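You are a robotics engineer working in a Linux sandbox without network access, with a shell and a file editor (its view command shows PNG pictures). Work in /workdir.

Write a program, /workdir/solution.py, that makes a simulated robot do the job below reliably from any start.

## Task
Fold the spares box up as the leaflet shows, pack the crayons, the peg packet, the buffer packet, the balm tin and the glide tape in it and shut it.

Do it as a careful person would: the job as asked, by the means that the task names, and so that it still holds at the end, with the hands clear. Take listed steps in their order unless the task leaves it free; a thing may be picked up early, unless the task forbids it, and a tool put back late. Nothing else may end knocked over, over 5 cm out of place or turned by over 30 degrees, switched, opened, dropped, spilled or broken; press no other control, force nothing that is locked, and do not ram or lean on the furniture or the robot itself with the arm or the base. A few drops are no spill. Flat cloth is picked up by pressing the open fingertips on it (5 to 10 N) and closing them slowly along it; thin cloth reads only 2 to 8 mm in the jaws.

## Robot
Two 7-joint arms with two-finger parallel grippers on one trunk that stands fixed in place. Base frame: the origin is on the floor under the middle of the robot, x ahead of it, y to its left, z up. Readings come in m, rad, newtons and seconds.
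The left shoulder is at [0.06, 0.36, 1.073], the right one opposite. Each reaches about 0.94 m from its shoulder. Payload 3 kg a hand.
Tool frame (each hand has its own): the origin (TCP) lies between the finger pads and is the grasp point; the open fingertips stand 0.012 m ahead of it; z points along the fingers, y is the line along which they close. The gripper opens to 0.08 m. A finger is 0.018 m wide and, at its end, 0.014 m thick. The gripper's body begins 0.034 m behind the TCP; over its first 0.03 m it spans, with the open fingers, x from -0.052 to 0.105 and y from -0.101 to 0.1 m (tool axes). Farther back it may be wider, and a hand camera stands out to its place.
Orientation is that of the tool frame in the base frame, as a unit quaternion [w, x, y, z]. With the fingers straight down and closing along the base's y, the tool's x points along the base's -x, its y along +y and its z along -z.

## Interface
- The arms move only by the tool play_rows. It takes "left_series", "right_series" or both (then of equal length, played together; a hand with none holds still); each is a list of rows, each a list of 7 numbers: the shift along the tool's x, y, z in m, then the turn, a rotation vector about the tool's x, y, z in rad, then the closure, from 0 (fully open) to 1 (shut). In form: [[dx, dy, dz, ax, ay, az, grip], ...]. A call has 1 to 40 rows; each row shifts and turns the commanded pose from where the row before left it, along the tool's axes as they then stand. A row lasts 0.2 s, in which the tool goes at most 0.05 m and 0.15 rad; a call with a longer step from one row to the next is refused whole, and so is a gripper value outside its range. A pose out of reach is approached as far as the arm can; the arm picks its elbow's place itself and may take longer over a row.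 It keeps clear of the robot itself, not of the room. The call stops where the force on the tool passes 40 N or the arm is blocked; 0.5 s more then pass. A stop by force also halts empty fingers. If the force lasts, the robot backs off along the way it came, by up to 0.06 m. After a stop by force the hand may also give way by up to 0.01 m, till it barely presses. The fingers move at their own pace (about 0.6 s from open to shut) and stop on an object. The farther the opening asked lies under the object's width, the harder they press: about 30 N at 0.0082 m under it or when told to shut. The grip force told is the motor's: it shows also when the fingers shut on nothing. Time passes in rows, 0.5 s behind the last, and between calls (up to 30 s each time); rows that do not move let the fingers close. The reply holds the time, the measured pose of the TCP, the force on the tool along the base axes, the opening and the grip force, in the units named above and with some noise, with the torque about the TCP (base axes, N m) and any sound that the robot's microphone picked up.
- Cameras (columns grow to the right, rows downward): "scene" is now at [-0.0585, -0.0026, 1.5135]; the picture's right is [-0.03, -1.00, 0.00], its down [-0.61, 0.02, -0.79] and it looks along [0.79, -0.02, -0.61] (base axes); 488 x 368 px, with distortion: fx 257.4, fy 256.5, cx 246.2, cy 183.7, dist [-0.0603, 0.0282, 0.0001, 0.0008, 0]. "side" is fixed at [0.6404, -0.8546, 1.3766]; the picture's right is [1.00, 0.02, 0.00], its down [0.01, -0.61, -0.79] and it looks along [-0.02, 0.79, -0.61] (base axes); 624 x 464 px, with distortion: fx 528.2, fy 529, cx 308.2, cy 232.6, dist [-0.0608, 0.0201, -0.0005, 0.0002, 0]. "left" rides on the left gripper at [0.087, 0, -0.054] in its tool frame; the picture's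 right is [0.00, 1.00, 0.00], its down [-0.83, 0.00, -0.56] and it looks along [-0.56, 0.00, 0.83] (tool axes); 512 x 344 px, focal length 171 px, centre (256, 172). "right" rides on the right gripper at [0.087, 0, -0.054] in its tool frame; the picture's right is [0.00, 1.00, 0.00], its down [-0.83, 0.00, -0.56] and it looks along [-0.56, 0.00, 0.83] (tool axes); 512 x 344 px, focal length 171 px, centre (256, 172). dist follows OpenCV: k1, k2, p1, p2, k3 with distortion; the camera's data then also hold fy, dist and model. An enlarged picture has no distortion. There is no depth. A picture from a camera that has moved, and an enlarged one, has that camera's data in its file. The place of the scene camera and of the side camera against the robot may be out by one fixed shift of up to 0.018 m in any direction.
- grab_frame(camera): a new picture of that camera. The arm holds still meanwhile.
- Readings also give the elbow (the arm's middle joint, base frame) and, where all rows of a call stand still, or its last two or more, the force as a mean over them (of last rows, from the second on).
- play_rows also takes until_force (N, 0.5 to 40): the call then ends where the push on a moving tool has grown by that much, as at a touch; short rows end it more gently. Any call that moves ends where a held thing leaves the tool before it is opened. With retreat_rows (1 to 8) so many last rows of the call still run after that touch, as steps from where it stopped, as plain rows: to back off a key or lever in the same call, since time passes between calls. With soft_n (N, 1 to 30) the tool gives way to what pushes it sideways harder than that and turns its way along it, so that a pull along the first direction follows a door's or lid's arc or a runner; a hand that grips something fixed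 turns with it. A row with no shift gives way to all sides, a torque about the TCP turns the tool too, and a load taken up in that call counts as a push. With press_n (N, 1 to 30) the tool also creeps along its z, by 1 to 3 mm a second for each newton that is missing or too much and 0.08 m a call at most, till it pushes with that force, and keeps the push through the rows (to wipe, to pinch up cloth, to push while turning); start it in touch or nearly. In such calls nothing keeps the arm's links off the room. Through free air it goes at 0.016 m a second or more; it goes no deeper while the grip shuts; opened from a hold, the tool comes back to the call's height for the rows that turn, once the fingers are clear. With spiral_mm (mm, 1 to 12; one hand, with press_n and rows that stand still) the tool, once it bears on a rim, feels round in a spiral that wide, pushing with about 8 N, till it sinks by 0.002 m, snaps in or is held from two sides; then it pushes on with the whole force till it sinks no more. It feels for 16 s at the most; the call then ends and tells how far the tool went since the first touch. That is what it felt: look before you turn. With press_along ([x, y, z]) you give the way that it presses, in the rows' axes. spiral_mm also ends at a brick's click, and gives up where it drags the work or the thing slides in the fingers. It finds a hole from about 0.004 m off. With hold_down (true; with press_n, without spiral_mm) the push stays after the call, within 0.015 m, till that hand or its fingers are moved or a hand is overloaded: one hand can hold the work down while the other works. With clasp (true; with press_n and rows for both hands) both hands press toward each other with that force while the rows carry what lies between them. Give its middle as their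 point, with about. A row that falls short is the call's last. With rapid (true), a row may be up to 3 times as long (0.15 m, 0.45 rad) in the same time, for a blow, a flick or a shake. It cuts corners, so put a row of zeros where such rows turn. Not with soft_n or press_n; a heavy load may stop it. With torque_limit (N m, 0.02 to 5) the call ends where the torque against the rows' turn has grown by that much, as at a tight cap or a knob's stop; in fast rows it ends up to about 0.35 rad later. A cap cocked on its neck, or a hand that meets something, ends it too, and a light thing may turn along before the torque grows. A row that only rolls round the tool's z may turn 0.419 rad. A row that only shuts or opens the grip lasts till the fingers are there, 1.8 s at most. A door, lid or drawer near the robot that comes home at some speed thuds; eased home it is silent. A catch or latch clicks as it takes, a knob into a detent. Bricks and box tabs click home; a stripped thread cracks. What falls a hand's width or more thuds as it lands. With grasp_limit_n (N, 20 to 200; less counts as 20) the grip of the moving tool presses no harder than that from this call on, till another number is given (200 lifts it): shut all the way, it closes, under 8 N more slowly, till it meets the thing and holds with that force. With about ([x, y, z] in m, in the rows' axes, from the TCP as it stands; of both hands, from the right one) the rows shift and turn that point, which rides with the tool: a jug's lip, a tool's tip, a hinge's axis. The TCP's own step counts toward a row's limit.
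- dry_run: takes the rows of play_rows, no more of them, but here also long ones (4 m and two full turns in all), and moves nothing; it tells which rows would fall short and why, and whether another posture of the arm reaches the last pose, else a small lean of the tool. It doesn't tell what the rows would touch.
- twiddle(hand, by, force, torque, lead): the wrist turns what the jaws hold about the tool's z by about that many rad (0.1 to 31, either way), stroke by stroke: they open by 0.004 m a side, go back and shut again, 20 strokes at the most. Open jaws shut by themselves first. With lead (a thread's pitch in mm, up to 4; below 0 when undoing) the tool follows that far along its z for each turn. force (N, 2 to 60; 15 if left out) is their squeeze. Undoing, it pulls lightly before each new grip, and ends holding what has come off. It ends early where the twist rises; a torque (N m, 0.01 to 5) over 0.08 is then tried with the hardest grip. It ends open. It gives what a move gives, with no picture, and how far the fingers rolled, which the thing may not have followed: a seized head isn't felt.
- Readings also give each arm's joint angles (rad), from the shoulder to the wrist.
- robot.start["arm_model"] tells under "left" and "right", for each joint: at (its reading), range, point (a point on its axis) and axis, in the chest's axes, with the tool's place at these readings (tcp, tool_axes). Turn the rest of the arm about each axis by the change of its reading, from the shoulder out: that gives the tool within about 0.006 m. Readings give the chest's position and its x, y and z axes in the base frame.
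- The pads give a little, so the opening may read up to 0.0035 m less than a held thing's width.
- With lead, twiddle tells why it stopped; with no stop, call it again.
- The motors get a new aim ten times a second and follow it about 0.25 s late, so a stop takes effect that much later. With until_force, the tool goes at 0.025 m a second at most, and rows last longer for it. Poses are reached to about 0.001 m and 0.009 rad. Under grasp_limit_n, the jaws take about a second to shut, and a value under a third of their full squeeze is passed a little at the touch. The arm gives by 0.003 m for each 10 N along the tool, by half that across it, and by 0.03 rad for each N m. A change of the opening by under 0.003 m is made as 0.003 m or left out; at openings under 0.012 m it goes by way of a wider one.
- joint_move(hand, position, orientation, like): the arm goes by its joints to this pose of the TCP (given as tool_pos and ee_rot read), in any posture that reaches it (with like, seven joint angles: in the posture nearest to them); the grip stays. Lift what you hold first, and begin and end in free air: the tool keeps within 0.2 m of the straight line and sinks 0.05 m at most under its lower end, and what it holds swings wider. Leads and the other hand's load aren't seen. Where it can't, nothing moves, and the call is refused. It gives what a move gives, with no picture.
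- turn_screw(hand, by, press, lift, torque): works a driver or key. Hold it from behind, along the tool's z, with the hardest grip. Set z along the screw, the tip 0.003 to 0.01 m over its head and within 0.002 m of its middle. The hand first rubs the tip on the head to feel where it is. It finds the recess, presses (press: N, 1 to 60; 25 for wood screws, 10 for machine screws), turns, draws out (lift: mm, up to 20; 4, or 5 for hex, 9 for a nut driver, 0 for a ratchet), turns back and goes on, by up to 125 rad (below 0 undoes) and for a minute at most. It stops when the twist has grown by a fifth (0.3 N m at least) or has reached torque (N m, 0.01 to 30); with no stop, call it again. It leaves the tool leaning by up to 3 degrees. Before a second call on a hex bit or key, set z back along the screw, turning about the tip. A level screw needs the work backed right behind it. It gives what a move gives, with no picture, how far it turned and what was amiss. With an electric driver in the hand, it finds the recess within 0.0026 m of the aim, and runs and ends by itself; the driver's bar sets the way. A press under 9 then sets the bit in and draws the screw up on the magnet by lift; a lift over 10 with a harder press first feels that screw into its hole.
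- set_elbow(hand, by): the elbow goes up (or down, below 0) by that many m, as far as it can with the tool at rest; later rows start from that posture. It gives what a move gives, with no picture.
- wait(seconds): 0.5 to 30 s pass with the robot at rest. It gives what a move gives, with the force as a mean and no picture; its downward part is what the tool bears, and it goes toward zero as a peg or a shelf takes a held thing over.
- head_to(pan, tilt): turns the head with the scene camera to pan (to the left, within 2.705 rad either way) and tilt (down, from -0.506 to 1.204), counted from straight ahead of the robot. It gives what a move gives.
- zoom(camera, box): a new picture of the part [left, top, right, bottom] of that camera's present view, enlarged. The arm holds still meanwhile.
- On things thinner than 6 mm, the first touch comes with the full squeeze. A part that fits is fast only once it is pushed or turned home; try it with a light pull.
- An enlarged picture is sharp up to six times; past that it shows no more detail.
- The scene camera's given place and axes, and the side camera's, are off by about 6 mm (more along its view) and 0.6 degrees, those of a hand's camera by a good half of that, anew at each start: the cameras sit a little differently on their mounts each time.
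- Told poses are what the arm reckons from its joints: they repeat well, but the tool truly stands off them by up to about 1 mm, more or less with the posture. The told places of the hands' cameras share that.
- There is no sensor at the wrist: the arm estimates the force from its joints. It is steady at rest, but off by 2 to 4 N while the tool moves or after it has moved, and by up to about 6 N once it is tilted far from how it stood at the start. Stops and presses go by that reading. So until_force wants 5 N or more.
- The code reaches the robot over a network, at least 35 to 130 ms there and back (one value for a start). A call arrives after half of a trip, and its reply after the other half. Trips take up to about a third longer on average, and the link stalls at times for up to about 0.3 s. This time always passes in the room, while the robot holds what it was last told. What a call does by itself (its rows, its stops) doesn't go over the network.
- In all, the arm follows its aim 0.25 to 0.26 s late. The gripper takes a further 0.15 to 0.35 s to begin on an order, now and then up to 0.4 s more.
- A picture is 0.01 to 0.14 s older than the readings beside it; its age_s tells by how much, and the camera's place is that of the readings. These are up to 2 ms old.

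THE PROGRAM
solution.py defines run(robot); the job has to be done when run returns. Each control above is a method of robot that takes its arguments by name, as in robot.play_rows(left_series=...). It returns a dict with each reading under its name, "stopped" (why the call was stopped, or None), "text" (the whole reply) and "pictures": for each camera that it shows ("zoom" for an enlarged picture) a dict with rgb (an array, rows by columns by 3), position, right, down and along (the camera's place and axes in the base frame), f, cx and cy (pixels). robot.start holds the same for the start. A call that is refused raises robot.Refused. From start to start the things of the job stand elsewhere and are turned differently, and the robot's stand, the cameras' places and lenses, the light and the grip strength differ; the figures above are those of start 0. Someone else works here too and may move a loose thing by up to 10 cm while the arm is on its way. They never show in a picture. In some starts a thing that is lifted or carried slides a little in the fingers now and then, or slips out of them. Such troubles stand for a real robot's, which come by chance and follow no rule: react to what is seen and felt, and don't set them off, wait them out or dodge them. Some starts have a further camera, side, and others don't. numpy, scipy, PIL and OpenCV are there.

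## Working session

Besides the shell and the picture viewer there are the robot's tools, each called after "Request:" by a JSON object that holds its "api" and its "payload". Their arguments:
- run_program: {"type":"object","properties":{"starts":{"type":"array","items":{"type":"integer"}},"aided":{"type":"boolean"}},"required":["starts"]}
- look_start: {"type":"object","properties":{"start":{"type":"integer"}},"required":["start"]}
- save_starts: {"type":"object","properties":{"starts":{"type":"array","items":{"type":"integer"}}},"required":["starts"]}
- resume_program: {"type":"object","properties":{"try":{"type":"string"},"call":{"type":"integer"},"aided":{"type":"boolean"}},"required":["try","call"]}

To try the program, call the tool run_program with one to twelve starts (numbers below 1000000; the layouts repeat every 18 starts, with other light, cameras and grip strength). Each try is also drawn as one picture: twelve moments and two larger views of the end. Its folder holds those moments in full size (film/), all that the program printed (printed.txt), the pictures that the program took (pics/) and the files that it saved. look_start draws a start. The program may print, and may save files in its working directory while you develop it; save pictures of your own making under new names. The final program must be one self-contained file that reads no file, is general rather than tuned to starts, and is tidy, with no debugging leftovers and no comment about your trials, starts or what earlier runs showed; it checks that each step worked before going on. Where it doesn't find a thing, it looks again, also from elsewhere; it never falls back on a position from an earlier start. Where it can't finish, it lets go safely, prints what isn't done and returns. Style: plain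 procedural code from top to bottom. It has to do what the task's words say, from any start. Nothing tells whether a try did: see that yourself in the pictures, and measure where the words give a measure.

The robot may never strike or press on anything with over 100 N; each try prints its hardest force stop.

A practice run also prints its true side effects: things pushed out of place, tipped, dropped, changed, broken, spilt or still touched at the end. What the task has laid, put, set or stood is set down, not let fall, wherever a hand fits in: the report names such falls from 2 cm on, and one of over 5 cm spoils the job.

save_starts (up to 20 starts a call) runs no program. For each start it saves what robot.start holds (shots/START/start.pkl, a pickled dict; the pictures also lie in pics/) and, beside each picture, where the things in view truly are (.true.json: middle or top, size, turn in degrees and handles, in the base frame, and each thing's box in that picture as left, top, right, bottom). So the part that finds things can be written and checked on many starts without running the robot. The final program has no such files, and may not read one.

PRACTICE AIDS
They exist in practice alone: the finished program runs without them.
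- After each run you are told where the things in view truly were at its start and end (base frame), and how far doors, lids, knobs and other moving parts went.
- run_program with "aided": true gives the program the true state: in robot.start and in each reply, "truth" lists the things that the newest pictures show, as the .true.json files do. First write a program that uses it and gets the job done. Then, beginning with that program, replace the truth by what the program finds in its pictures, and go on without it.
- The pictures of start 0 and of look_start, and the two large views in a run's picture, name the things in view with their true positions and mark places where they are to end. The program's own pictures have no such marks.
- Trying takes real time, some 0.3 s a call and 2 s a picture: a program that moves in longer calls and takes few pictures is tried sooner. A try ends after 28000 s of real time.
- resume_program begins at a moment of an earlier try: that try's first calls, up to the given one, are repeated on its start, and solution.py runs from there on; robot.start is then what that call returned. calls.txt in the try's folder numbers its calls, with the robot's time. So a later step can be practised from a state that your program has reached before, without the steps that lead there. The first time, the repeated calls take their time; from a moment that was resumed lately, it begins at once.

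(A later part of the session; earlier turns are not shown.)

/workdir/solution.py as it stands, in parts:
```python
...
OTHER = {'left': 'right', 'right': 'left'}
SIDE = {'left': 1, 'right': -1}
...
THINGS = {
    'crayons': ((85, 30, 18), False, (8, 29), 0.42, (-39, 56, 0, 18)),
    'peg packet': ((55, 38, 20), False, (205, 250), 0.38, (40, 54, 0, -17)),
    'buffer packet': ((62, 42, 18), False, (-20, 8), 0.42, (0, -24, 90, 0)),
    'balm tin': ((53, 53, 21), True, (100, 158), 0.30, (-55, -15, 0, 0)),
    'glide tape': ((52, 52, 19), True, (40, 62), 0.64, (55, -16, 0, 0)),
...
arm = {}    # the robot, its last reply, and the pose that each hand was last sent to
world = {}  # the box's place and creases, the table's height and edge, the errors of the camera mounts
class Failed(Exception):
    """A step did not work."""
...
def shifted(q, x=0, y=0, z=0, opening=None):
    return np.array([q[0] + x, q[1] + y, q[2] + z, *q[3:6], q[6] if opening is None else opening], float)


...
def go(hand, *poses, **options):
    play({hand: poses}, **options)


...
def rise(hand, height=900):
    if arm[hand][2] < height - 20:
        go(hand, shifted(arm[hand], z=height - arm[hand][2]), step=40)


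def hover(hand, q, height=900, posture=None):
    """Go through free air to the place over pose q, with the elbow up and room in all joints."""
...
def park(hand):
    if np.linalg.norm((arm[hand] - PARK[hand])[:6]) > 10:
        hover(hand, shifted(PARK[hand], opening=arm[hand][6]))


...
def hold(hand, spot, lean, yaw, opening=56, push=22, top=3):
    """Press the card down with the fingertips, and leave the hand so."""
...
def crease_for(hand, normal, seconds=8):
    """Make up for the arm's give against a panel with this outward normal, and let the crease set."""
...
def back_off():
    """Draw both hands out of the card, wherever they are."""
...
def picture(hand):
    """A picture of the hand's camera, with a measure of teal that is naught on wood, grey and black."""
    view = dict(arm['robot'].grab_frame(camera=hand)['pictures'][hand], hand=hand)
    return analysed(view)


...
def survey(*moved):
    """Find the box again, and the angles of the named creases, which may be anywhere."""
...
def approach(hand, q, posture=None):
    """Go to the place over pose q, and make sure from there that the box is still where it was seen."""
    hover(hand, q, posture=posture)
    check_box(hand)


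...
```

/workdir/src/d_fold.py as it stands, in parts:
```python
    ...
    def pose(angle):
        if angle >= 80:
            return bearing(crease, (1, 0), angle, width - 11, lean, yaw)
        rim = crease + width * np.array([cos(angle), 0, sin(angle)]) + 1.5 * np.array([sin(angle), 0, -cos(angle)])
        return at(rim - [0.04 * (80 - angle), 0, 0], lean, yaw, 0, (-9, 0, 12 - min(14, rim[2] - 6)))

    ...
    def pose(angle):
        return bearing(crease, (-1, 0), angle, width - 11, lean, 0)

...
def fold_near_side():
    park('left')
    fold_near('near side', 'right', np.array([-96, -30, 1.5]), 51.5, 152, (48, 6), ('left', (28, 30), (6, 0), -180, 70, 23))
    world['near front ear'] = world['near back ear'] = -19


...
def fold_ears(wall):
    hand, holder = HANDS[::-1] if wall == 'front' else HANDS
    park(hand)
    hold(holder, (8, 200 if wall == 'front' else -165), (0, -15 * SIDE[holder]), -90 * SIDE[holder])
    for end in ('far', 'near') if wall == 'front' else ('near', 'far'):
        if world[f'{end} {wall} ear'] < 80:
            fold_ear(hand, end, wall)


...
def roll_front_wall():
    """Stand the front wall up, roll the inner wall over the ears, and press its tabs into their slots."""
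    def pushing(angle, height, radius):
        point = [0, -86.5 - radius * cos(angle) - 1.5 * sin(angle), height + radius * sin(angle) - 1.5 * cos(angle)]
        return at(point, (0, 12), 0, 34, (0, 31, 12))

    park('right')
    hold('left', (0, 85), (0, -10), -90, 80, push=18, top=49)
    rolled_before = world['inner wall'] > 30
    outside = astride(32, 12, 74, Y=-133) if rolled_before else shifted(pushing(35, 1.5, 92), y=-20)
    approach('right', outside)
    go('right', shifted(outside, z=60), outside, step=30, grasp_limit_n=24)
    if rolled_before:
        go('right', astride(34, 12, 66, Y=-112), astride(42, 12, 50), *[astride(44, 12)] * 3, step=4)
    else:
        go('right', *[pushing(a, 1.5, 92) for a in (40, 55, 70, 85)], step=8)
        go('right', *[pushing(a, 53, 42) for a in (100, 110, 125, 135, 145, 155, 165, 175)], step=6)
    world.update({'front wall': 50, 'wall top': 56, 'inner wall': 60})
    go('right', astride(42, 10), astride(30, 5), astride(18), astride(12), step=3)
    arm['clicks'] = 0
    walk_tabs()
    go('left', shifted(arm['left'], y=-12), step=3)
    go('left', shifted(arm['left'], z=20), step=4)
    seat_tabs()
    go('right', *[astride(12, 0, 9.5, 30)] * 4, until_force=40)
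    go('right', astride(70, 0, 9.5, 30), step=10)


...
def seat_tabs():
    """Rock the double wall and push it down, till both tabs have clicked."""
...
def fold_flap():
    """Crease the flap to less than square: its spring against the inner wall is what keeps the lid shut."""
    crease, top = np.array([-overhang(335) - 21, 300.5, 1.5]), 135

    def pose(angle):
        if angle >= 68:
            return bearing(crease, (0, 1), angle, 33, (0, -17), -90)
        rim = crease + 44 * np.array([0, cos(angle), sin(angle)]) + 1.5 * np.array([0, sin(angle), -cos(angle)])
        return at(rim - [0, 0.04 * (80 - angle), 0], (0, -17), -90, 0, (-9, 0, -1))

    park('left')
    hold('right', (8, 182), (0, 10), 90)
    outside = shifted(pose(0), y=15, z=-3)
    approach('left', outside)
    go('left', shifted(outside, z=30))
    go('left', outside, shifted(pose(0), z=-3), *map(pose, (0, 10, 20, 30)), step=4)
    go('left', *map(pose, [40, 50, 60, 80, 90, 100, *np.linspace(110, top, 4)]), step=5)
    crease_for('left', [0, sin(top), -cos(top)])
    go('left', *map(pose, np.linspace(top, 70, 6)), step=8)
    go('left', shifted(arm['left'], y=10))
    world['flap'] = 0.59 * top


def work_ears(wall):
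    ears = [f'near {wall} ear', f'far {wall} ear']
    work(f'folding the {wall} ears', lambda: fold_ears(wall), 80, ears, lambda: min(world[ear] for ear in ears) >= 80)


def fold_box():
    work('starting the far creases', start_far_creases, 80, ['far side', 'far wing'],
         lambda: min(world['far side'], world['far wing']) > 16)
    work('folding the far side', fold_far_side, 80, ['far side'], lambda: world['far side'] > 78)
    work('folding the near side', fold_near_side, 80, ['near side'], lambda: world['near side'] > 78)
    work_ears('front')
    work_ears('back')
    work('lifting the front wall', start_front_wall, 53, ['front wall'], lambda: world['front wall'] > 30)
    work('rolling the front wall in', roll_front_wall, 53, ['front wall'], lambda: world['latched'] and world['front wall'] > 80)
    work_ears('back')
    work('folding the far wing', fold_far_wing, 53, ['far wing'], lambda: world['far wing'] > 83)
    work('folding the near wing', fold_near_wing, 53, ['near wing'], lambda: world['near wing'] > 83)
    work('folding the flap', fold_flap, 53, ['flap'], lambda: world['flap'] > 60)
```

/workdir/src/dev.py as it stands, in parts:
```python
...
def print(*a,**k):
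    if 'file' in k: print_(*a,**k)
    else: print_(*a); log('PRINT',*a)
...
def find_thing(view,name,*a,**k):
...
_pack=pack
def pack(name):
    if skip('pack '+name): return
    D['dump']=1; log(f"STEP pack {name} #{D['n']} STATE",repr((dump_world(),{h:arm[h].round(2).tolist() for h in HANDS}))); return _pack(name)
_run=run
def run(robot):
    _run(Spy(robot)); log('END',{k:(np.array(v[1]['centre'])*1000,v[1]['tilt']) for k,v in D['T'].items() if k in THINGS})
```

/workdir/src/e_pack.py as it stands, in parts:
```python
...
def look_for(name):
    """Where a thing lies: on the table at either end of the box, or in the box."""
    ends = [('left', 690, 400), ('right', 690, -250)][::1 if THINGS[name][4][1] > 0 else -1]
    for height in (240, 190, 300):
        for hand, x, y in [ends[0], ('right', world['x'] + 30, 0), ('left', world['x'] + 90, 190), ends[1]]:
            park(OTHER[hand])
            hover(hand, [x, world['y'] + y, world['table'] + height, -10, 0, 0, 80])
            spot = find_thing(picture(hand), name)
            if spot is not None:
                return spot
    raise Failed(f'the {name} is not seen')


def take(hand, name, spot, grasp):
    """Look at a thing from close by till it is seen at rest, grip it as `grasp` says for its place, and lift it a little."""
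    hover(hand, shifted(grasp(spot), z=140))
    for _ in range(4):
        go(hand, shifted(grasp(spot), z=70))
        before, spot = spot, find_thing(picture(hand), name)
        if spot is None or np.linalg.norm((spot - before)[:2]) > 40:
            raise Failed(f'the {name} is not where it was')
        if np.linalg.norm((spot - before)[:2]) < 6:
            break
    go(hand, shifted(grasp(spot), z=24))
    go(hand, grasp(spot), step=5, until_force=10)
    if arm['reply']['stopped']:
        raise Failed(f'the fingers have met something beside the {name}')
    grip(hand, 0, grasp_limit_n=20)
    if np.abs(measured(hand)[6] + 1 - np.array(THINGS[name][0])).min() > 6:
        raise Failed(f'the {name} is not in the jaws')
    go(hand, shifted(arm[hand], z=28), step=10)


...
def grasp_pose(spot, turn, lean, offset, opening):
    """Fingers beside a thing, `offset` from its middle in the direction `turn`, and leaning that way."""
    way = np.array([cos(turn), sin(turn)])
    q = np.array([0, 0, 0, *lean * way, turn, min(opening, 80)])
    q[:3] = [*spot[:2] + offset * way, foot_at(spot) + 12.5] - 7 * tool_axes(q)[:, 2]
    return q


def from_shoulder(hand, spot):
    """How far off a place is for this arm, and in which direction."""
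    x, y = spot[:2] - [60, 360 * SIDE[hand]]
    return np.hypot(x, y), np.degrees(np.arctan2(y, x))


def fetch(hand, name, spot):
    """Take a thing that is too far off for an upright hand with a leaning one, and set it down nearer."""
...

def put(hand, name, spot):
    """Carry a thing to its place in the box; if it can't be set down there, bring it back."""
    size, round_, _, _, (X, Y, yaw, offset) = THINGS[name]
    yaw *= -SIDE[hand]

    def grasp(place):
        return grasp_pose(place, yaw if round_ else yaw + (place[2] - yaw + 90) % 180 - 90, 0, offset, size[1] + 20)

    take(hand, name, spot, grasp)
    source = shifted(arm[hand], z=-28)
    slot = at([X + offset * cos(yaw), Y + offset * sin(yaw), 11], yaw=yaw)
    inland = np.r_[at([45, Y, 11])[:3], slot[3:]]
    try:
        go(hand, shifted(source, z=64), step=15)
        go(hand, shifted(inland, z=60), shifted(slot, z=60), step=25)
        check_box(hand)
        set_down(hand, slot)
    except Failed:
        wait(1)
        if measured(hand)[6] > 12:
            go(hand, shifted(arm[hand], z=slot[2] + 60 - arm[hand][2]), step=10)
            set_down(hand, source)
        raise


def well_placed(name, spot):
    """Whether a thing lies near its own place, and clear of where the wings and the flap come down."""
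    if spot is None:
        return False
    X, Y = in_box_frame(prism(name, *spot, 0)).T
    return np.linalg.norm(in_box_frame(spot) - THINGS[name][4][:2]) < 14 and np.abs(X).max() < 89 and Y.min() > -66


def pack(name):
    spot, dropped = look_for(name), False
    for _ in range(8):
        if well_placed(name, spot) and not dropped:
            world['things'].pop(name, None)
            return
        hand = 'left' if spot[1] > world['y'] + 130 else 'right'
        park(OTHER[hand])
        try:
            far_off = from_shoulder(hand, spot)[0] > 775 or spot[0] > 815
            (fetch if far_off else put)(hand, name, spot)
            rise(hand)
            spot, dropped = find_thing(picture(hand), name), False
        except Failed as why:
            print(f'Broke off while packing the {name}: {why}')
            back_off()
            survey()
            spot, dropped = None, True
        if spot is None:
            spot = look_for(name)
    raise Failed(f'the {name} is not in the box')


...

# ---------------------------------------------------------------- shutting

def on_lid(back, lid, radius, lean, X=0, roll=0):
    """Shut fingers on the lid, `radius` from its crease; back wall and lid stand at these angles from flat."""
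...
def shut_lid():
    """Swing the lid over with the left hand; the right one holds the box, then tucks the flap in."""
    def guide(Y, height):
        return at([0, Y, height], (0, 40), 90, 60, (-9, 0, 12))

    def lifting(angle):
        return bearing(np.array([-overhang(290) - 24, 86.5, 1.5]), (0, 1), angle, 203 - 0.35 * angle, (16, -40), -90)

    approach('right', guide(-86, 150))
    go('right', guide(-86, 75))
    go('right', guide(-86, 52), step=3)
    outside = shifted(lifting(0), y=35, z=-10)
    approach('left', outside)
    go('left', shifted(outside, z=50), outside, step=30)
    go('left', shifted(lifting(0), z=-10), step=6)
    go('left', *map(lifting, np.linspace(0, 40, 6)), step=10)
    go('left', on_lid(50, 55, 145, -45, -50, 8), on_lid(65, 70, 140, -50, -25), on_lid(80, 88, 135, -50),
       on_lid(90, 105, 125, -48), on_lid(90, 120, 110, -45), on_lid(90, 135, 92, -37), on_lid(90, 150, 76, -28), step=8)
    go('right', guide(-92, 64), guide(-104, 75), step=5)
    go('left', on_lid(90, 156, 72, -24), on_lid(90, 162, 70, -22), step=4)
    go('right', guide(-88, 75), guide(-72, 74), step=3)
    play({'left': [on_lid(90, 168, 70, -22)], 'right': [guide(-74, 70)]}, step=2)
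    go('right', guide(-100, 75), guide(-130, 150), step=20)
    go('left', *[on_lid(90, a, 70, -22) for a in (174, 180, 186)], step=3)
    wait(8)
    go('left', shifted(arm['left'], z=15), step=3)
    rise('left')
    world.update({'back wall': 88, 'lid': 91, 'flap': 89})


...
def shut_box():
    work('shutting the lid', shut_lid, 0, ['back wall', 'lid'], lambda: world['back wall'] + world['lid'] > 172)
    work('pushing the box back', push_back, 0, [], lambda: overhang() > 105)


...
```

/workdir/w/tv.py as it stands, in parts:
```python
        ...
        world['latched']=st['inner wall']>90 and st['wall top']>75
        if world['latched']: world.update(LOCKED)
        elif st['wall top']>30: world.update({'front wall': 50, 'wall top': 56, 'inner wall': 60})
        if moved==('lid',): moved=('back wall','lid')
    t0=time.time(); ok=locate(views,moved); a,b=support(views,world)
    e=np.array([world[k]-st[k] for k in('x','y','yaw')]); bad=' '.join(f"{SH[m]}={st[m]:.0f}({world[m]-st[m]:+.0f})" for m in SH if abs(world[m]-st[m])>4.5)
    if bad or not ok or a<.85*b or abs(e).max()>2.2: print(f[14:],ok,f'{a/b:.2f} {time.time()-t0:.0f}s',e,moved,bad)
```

```bash
cd /workdir && for s in 1 6 7 8; do echo == $s; grep -n "PRINT Broke off while packing" runs/090_start$s/log.txt | cut -d: -f1 | while read k; do sed -n "$((k-9)),$((k+12))p" runs/090_start$s/log.txt | grep -E "THING|take|put|fetch|PRINT|set_down" | sed -E 's/q\[[^]]*\]//g; s/  +/ /g; s/\[ /[/g; s/\. / /g; s/\.\]/]/g; s/; the commanded.*//; s/Broke off while packing//' | cut -c1-130; echo; done; done
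```

```text
== 1
THING glide tape [859 -374 -84] [1.4 0.2 -89.1]
.#483 take>hover R z148.0 w79.8 F [1 -0 0] [0 -2 -2] 
.#484 fetch>take R z75.1 w79.8 F [2 1 0] [1 -1 -3] 
THING glide tape [859 -374 -84] [-1.9 0.6 -84.4]
.#486 fetch>take R z30.1 w79.8 F [1 0 1] [-0 0 -2] 
.#487 fetch>take R z6.2 w79.8 F [1 0 1] [0 -1 -1] 
.#488 take>grip R z5.8 w0.0 F [1 0 1] [0 -1 -2] 
PRINT  the glide tape: the glide tape is not in the jaws
THING glide tape [895 -428 -88] [1.2 -0 -80.2]
.#501 take>hover R z147.4 w79.5 F [3 1 0] [1 -1 -1] 

== 6
THING glide tape [767 -340 -64] [-2.7 0 66.5]
.#499 take>hover R z148.1 w72.2 F [-2 1 -0] [0 -1 0] 
.#500 put>take R z78.0 w72.2 F [-2 1 0] [-0 0 2] 
THING glide tape [767 -340 -64] [-0.1 0.4 75.5]
.#502 put>take R z30.9 w72.2 F [-2 2 1] [0 1 1] 
.#503 put>take R z7.9 w72.2 F [-2 2 1] [1 0 4] 
.#504 take>grip R z8.0 w0.0 F [-2 2 1] [1 1 4] 
PRINT  the glide tape: the glide tape is not in the jaws
THING glide tape [838 -291 -61] [1.2 0.2 59.3]
.#517 take>hover R z147.9 w80.0 F [-2 1 0] [0 -1 2] 

== 7
.#467 take>hover L z147.8 w49.9 F [0 0 2] [0 -0 -1] 
.#468 put>take L z77.3 w49.9 F [3 0 1] [-0 -0 1] 
THING crayons [597 271 19] [-1 0.3 0.6]
.#470 put>take L z31.9 w49.9 F [-0 1 -0] [-1 0 1] 
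.#471 put>take L z7.4 w49.9 F [0 0 1] [0 0 -0] 
.#472 take>grip L z7.3 w29.4 F [0 0 1] [0 0 -0] 
.#473 put>take L z34.9 w29.4 F [1 0 -1] [0 1 -0] 
!#474 pack>put L z70.8 w19.8 F [2 1 1] [-0 0 1] stopped in row 3 (left hand): the held thing left the tool
.#475 put>wait F [1 1 1] [-1 0 0] 
PRINT  the crayons: stopped in row 3 (left hand): the held thing left the tool
THING crayons [608 277 10] [-1.4 2.2 -1.7]
.#488 take>hover L z147.5 w49.6 F [2 0 1] [0 0 -0] 

== 8
THING crayons [798 300 0] [1.1 0.2 -2.8]
.#407 take>hover L z148.0 w49.9 F [2 0 1] [2 0 -2] 
.#408 put>take L z78.0 w49.9 F [-0 -1 2] [2 0 -2] 
THING crayons [798 300 0] [0.1 -0.9 -0.8]
.#410 put>take L z32.3 w49.9 F [2 1 -1] [2 -0 -2] 
!#411 put>take L z20.1 w49.9 F [2 -0 0] [2 -1 -2] stopped in row 5 (left hand): the force on the tool changed by as much as was as
PRINT  the crayons: the fingers have met something beside the crayons
THING crayons [798 300 0] [2 -0 -2.4]
.#424 take>hover L z148.1 w49.9 F [2 0 0] [0 1 -1] 

.#500 put>take R z77.1 w72.8 F [0 1 0] [0 0 -1] 
THING balm tin [716 -412 -80] [0.4 -0.1 89.5]
.#502 put>take R z32.0 w72.8 F [1 1 -0] [1 -1 -0] 
.#503 put>take R z7.6 w72.8 F [1 1 -0] [1 0 0] 
.#504 take>grip R z7.6 w51.9 F [1 1 -1] [1 0 0] 
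.#505 put>take R z35.0 w51.9 F [1 1 -0] [0 -0 -2] 
.#506 pack>put R z70.9 w51.9 F [1 1 -0] [2 0 -2] 
!#507 pack>put R z71.8 w28.1 F [1 0 -0] [1 -1 -2] stopped in row 7 (right hand): the held thing left the tool
.#508 put>wait F [1 0 -0] [1 -1 -2] 
PRINT  the balm tin: stopped in row 7 (right hand): the held thing left the tool
THING balm tin [681 -305 -82] None
```

```bash
cd /workdir && cp -r src w/src_090 && python3 - <<'EOF'
def rep(f,a,b):
    s=open(f).read(); assert s.count(a)==1,(f,a,s.count(a)); open(f,'w').write(s.replace(a,b))
f='src/d_fold.py'
rep(f,"""    go('left', shifted(arm['left'], z=20), step=4)
    seat_tabs()""","""    go('left', shifted(arm['left'], z=12), shifted(arm['left'], y=15, z=60), step=6)
    seat_tabs()""")
rep(f,"""    hold(holder, (8, 200 if wall == 'front' else -165), (0, -15 * SIDE[holder]), -90 * SIDE[holder])
""","""    if world['latched']:
        hold(holder, (0, -83), (0, 35), 90, top=54)
    else:
        hold(holder, (8, 200 if wall == 'front' else -165), (0, -15 * SIDE[holder]), -90 * SIDE[holder])
""")
rep(f,"def work_ears(wall):","def work_ears(wall, inside):")
rep(f,"lambda: fold_ears(wall), 80, ears, lambda: min(world[ear] for ear in ears) >= 80)","lambda: fold_ears(wall), inside, ears,\n         lambda: min(world[ear] for ear in ears) >= 78)")
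rep(f,"if world[f'{end} {wall} ear'] < 80:","if world[f'{end} {wall} ear'] < 78:")
rep(f,"""    work_ears('front')
    work_ears('back')
""","""    work_ears('front', 80)
    work_ears('back', 80)
""")
rep(f,"    work_ears('back')\n","    work_ears('back', 53)\n")
rep(f,"300.5, 1.5]), 135","300.5, 1.5]), 120")
rep(f,"*np.linspace(110, top, 4)]), step=5)\n    crease_for('left'","110, top]), step=5)\n    crease_for('left'")
rep(f,"np.linspace(top, 70, 6)), step=8)\n    go('left', shifted(arm['left'], y=10))","np.linspace(top, 70, 6)), step=8)\n    go('left', shifted(arm['left'], y=16))")
rep(f,"world['flap'] > 60","world['flap'] > 58")
rep(f,"-180, 70, 23))","-180, 70, 26))")

f='src/e_pack.py'
s=open(f).read()
a=s.index('def pack(name):'); b=s.index('# ---------------------------------------------------------------- shutting')
s=s[:a]+'''def pack(name):
    """Put a thing in its place, looking for it anew after each mishap; tell whether it is there."""
    spot, mishaps = look_for(name), 0
    for _ in range(7):
        if spot is None or well_placed(name, spot):
            break
        hand = 'left' if spot[1] > world['y'] + 130 else 'right'
        park(OTHER[hand])
        try:
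            if from_shoulder(hand, spot)[0] > 775 or spot[0] > 815:
                fetch(hand, name, spot)
            else:
                put(hand, name, spot, mishaps)
            rise(hand)
            spot = find_thing(picture(hand), name)
        except Failed as why:
            print(f'Broke off while packing the {name}: {why}')
            back_off()
            survey()
            spot, mishaps = None, mishaps + 1
        if spot is None:
            spot = look_for(name)
    world['things'].pop(name, None)
    return well_placed(name, spot)


def pack_box():
    """Pack all things; then look at them together, and see to any that is not in its place."""
    unseen = list(THINGS)
    for _ in range(3):
        left_out = [name for name in unseen if not pack(name)]
        views = survey()
        unseen = [name for name in THINGS if not any(well_placed(name, find_thing(view, name)) for view in views)]
        if not unseen:
            return
    if left_out:
        raise Failed('these are not packed: ' + ', '.join(left_out))


'''+s[b:]
open(f,'w').write(s)
rep(f,"""                return spot
    raise Failed(f'the {name} is not seen')
""","""                return spot
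    return None
""")
rep(f,'''"""Where a thing lies: on the table at either end of the box, or in the box."""''','''"""Where a thing lies: on the table at either end of the box, or in the box; None if it isn't seen."""''')
rep(f,'''def put(hand, name, spot):
    """Carry a thing to its place in the box; if it can't be set down there, bring it back."""''','''def put(hand, name, spot, mishaps):
    """Carry a thing to its place in the box, or back if that is barred. After a mishap it is gripped another way."""''')
rep(f,"""        return grasp_pose(place, yaw if round_ else yaw + (place[2] - yaw + 90) % 180 - 90, 0, offset, size[1] + 20)
""","""        turn = -SIDE[hand] * (0, 0, 90, 45, -45)[mishaps % 5] if round_ else (place[2] - yaw + 90) % 180 - 90
        return grasp_pose(place, yaw + turn, 0, offset, size[1] + (16, 11)[mishaps % 2])
""")
s=open(f).read()
a=s.index("    outside = shifted(lifting(0), y=35, z=-10)"); b=s.index("    go('right', guide(-92, 64)")
s=s[:a]+'''    swing = [(50, 55, 145, -45, -50, 8), (65, 70, 140, -50, -25), (80, 88, 135, -50), (90, 105, 125, -48),
             (90, 120, 110, -45), (90, 135, 92, -37), (90, 150, 76, -28)]
    back, lid = world['back wall'], min(world['back wall'] + world['lid'], 150)
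    if lid < 25:
        outside = shifted(lifting(0), y=35, z=-10)
        approach('left', outside)
        go('left', shifted(outside, z=50), outside, step=30)
        go('left', shifted(lifting(0), z=-10), step=6)
        go('left', *map(lifting, np.linspace(0, 40, 6)), step=10)
    else:
        outside = on_lid(back - 5, lid - 10, 125, -48)
        hover('left', shifted(outside, y=40), 1020)
        go('left', shifted(outside, y=40), outside, step=15)
    go('left', *[on_lid(*pose) for pose in swing if pose[1] >= lid], step=8)
'''+s[b:]
open(f,'w').write(s)
EOF
grep -n "_pack\|def pack" src/dev.py; ./B vis && python3 -c "import ast;ast.parse(open('solution.py').read())"; grep -n "def shut_lid" -A45 src/e_pack.py | head -5
```

```text
94:_pack=pack
95:def pack(name):
97:    D['dump']=1; log(f"STEP pack {name} #{D['n']} STATE",repr((dump_world(),{h:arm[h].round(2).tolist() for h in HANDS}))); return _pack(name)
165:def shut_lid():
166-    """Swing the lid over with the left hand; the right one holds the box, then tucks the flap in."""
167-    def guide(Y, height):
168-        return at([0, Y, height], (0, 40), 90, 60, (-9, 0, 12))
169-
```

```bash
cd /workdir && python3 - <<'EOF'
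def rep(f,a,b):
    s=open(f).read(); assert s.count(a)==1,(f,a,s.count(a)); open(f,'w').write(s.replace(a,b))
f='src/e_pack.py'
rep(f,"    spot, mishaps = look_for(name), 0\n","    spot, mishaps, dropped = look_for(name), 0, False\n")
rep(f,"        if spot is None or well_placed(name, spot):\n","        if spot is None or well_placed(name, spot) and not dropped:\n")
rep(f,"            spot = find_thing(picture(hand), name)\n","            spot, dropped = find_thing(picture(hand), name), False\n")
rep(f,"spot, mishaps = None, mishaps + 1","spot, mishaps, dropped = None, mishaps + 1, True")
EOF
sed -i 's/l=\[l for l in open(f.\/workdir\/runs\/{run}\/log.txt.) if l.startswith(.STEP.) and re.search(pat,l.split(.STATE.)\[0\])\]\[0\]/&/' R
cat <<'EOF' | ./R 090_start5 'back ears #302' vis
world['near back ear']=75; work_ears('back',53)
D['from']='far wing'; fold_box(); pack_box(); shut_box()
EOF
```

```text
090_start5 302Traceback (most recent call last):
  File "<stdin>", line 6, in <module>
  File "<stdin>", line 2, in rep
AssertionError: ('src/e_pack.py', '            spot = find_thing(picture(hand), name)\n', 2)
```

Request:
{"api": "resume_program", "payload": {"try": "090_start5", "call": 302, "aided": true}}

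```text
start 5: the program ran to its end; ended at 1171 s after 317 calls; force stops 0; side effects: none; picture: runs/091_start5/film.png
truly, at the start (base frame, m): spares box middle [0.726, -0.127, 0.741], turned 12.0 degrees; crayons middle [0.643, 0.333, 0.749], turned -36.0 degrees; spares box inside top [0.726, -0.126, 0.743], turned 12.0 degrees; peg packet middle [0.83, 0.302, 0.75], turned -84.0 degrees; buffer packet middle [0.633, -0.42, 0.749], turned -123.0 degrees; balm tin middle [0.726, -0.42, 0.75], turned -57.0 degrees; glide tape middle [0.836, -0.411, 0.749], turned -99.0 degrees; spares box left lid wing middle [0.571, 0.068, 0.741], turned to 0.0 degrees (shut 90.0, open 0.0); spares box lid flap middle [0.66, 0.188, 0.741], turned to 0.0 degrees (shut 90.0, open 0.0); spares box lid middle [0.681, 0.087, 0.741], turned to 0.0 degrees (shut 90.0, open 0.0); spares box left back ear middle [0.584, -0.043, 0.741], turned to 0.0 degrees (shut 90.0, open 0.0); spares box back wall middle [0.703, -0.017, 0.741], turned to -0.0 degrees (shut 90.0, open 0.0); spares box right lid wing middle [0.79, 0.114, 0.741], turned to 0.0 degrees (shut 90.0, open 0.0); spares box left side middle [0.607, -0.152, 0.741], turned to 0.0 degrees (shut 90.0, open 0.0); spares box right back ear middle [0.823, 0.007, 0.741], turned to 0.0 degrees (shut 90.0, open 0.0)
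truly, at the end (base frame, m): spares box middle [0.644, -0.118, 0.741], turned 1.0 degrees; crayons middle [0.603, -0.065, 0.752], turned 0.0 degrees; spares box inside top [0.644, -0.117, 0.743], turned 1.0 degrees; peg packet middle [0.68, -0.066, 0.753], turned 1.0 degrees; buffer packet middle [0.642, -0.143, 0.752], turned -89.0 degrees; balm tin middle [0.588, -0.136, 0.753], turned -57.0 degrees; glide tape middle [0.699, -0.136, 0.752], turned -99.0 degrees; spares box wall top middle [0.645, -0.202, 0.793], turned to 79.8 degrees (shut 90.0, open 0.0); spares box front wall middle [0.645, -0.205, 0.767], turned to 89.5 degrees (shut 90.0, open 0.0); spares box inner wall middle [0.645, -0.198, 0.769], turned to 99.2 degrees (shut 90.0, open 0.0); spares box right front ear middle [0.712, -0.201, 0.767], turned to 89.6 degrees (shut 90.0, open 0.0); spares box lid flap middle [0.645, -0.193, 0.765], turned to 85.2 degrees (shut 90.0, open 0.0); spares box left front ear middle [0.578, -0.202, 0.766], turned to 89.6 degrees (shut 90.0, open 0.0); spares box lid middle [0.644, -0.111, 0.789], turned to 94.6 degrees (shut 90.0, open 0.0); spares box back wall middle [0.643, -0.031, 0.767], turned to 87.7 degrees (shut 90.0, open 0.0); spares box right lid wing middle [0.736, -0.113, 0.769], turned to 89.4 degrees (shut 90.0, open 0.0)
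truly, parts that move: spares box left lid wing turns from 90 (shut) to 0 (open) degrees: 0 at the start, 0 to 146.9 on the way, 88.1 at the end; spares box lid flap turns from 90 (shut) to 0 (open) degrees: 0 at the start, 0 to 121.8 on the way, 85.2 at the end; spares box lid turns from 90 (shut) to 0 (open) degrees: 0 at the start, 0 to 94.6 on the way, 94.6 at the end; spares box left back ear turns from 90 (shut) to 0 (open) degrees: 0 at the start, -41.5 to 145.3 on the way, 89.5 at the end; spares box back wall turns from 90 (shut) to 0 (open) degrees: -0 at the start, -0.7 to 90.5 on the way, 87.7 at the end; spares box right lid wing turns from 90 (shut) to 0 (open) degrees: 0 at the start, 0 to 150.2 on the way, 89.4 at the end; spares box left side turns from 90 (shut) to 0 (open) degrees: 0 at the start, 0 to 150 on the way, 91 at the end; spares box right back ear turns from 90 (shut) to 0 (open) degrees: 0 at the start, -35.9 to 145.8 on the way, 89.5 at the end
Broke off while packing the crayons: the crayons is not where it was
```

```bash
cd /workdir && ./M 'STEP|SEE|^!|PRINT|FAILED|None' 170 | sed -E 's/q\[[^]]*\]//g; s/sN=.*eFf=[^ ]*//' | grep -v -E "seat_tabs|set_down"; awk '/STEP shutting/{p=1} p' runs/091_start5/log.txt | grep -v -E "STEP|SEE|CHECK|viewpoints>hover" | sed -E 's/q\[[^]]*\]//g; s/  +/ /g; s/\[ /[/g; s/\. / /g; s/\.\]/]/g; s/shut_box>//' | cut -c1-120
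```

```text
== runs/091_start5
STEP folding the back ears #302
SEE #329 True 669/700 6s [ 567.5 -121.4 1.6] err[-1.8 -1. -0.1]  eNb=86(-3) eFb=82(-3) h1=90(+4) h2=80 h3=99 wF=21 in=49
STEP folding the far wing #329
SEE #358 True 652/686 2s [ 566.7 -121.9 1.7] err[-1.8 -0.8 -0.1]  eNb=86(-3) eFb=82(-3) h1=90(+4) h2=80 h3=99 wF=89 in=48
STEP folding the near wing #358
SEE #387 True 672/708 2s [ 565.2 -123.6 1.5] err[-2. -1.1 -0.1]  eNb=86(-3) eFb=82(-3) h1=90(+4) h2=80 h3=99 wN=87 wF=89 in=46
STEP folding the flap #387
SEE #402 True 681/716 1s [ 569.7 -119.7 1.8] err[-1.8 -1. -0.1]  eNb=86(-3) eFb=82(-3) h1=90(+4) h2=80 h3=99 wN=87 wF=89 in=51
SEE #431 True 673/710 2s [ 568.8 -120.8 1.8] err[-2.1 -0.9 -0.1]  eNb=86(-3) eFb=82 h1=90(+4) h2=80 h3=99 fl=72 wN=87 wF=89 in=50
STEP pack crayons #431
PRINT Broke off while packing the crayons: the crayons is not where it was
SEE #448 True 664/712 1s [ 568.9 -121.1 1.8] err[-2. -1.2 -0.2]  eNb=86(-3) eFb=82(-3) h1=90(+4) h2=80 h3=99 fl=72 wN=87 wF=89 in=50
STEP pack peg packet #468
STEP pack buffer packet #501
STEP pack balm tin #521
STEP pack glide tape #541
SEE #580 True 676/714 1s [ 569. -120.8 1.8] err[-1.9 -0.9 -0.1]  eNb=86 eFb=82 h1=90(+4) h2=80 h3=99 fl=72 wN=87 wF=89 in=50
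STEP shutting the lid #580
SEE #608 True 689/737 6s [ 573.4 -119.6 0.8] err[-0.7 0.3 0.2]  eNb=90(-5) eFb=90(-3) h1=90(+4) h2=80 h3=99 h4=88 h5=95(-7) fl=85(+4) wN=88 wF=89
STEP pushing the box back #608
SEE #619 True 703/766 1s [ 643.4 -118.3 0.7] err[-0.5 0.1 -0. ]  eNb=90(-4) eFb=90(-3) h1=90(+4) h2=80 h3=99 h4=88 h5=95(-6) fl=85(+4) wN=88 wF=8
.#581 hover>grip R z208.2 w60.2 F [-1 -1 -2] [-1 -1 2] 
.#582 approach>hover R z148.1 w60.2 F [-0 -0 -2] [-2 2 2] 
.#584 shut_lid R z66.5 w60.2 F [-1 0 -1] [-2 2 1] 
.#585 shut_lid R z45.1 w60.2 F [-1 0 -1] [-2 2 4] 
.#586 hover>grip L z208.2 w0.0 F [-1 0 -1] [-2 1 3] 
.#587 approach>hover L z147.5 w0.0 F [-0 0 -3] [-3 0 5] 
.#589 shut_lid L z-23.1 w0.0 F [0 -0 -4] [-3 1 4] 
.#590 shut_lid L z-23.1 w0.0 F [-2 5 -4] [-2 -1 4] 
.#591 shut_lid L z110.1 w0.0 F [-2 1 -4] [-1 -0 7] h526
.#592 shut_lid L z116.9 w0.0 F [-1 0 -1] [-2 1 6] h545
.#593 shut_lid L z90.3 w0.0 F [-1 -0 -1] [-2 1 6] h560 h490
.#594 shut_lid R z66.8 w60.2 F [-2 -0 -1] [-2 1 1] 
.#595 shut_lid L z75.7 w0.0 F [0 -2 0] [-2 2 2] h573
.#596 shut_lid R z65.6 w60.2 F [0 0 -1] [-2 -1 1] h575 fl98 h488
.#597 shut_lid L z68.6 w0.0 R z62.0 w60.2 F [-0 1 -0] [-2 0 1] h581 fl94
.#598 shut_lid R z141.2 w60.2 F [-0 -0 -1] [-2 2 1] eFb89
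.#599 shut_lid L z53.5 w0.0 F [-3 0 7] [-2 2 1] h594 fl86
.#600 shut_lid>wait F [-2 0 7] [-2 2 1] 
.#601 shut_lid L z64.1 w0.0 F [0 -1 -4] [-2 2 1] 
.#602 shut_lid>rise L z146.6 w0.0 F [-1 -1 -4] [-3 1 0] 
.#603 hover>grip R z141.1 w80.1 F [-1 0 -4] [-3 1 1] 
.#605 hover>grip L z147.0 w79.6 F [-2 0 -4] [-1 -0 1] 
.#609 park>hover L z247.8 w79.6 F [-1 -1 -1] [-1 -1 2] 
.#610 approach>hover R z147.9 w80.1 F [-1 -1 -1] [-0 0 1] 
.#612 push_back R z21.9 w80.1 F [-1 -1 -1] [-1 0 2] 
.#613 push_back R z21.8 w80.1 F [-1 -1 -1] [-1 0 1] sN91
.#614 push_back R z21.6 w80.1 F [-1 -1 -2] [-0 -0 1] 
.#615 viewpoints>rise R z148.7 w80.1 F [-0 -1 -1] [-0 -0 1] 
```

```bash
cd /workdir && grep -E "THING crayons" runs/091_start5/log.txt | head -4; python3 - <<'EOF'
def rep(f,a,b):
    s=open(f).read(); assert s.count(a)==1,(f,a,s.count(a)); open(f,'w').write(s.replace(a,b))
f='src/e_pack.py'
rep(f,"            rise(hand)\n            spot = find_thing(picture(hand), name)\n","            rise(hand)\n            spot, dropped = find_thing(picture(hand), name), False\n")
rep(f,"spot, mishaps = None, mishaps + 1","spot, mishaps, dropped = None, mishaps + 1, True")
rep(f,"for a in (174, 180, 186)]","for a in (174, 178, 181.5)]")
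rep(f,"f'the {name} is not where it was'","'it is not where it was seen'")
rep(f,"f'the fingers have met something beside the {name}'","'the fingers have met something beside it'")
rep(f,"f'the {name} is not in the jaws'","'it is not in the jaws'")
EOF
grep -n "dropped" src/e_pack.py; ./B vis && python3 -c "import ast;ast.parse(open('solution.py').read())"
```

```text
THING crayons [643. 333. -36.] [-3.1 -0.1 -1.3]
THING crayons [624. 346. -37.] [ 4.4 -5.4 -0. ]
THING crayons [597. 365. -37.] [-2.6  0.5  0.2]
THING crayons [597. 365. -37.] [-2.   0.3 -0.1]
117:    spot, mishaps, dropped = look_for(name), 0, False
119:        if spot is None or well_placed(name, spot) and not dropped:
129:            spot, dropped = find_thing(picture(hand), name), False
134:            spot, mishaps, dropped = None, mishaps + 1, True
```

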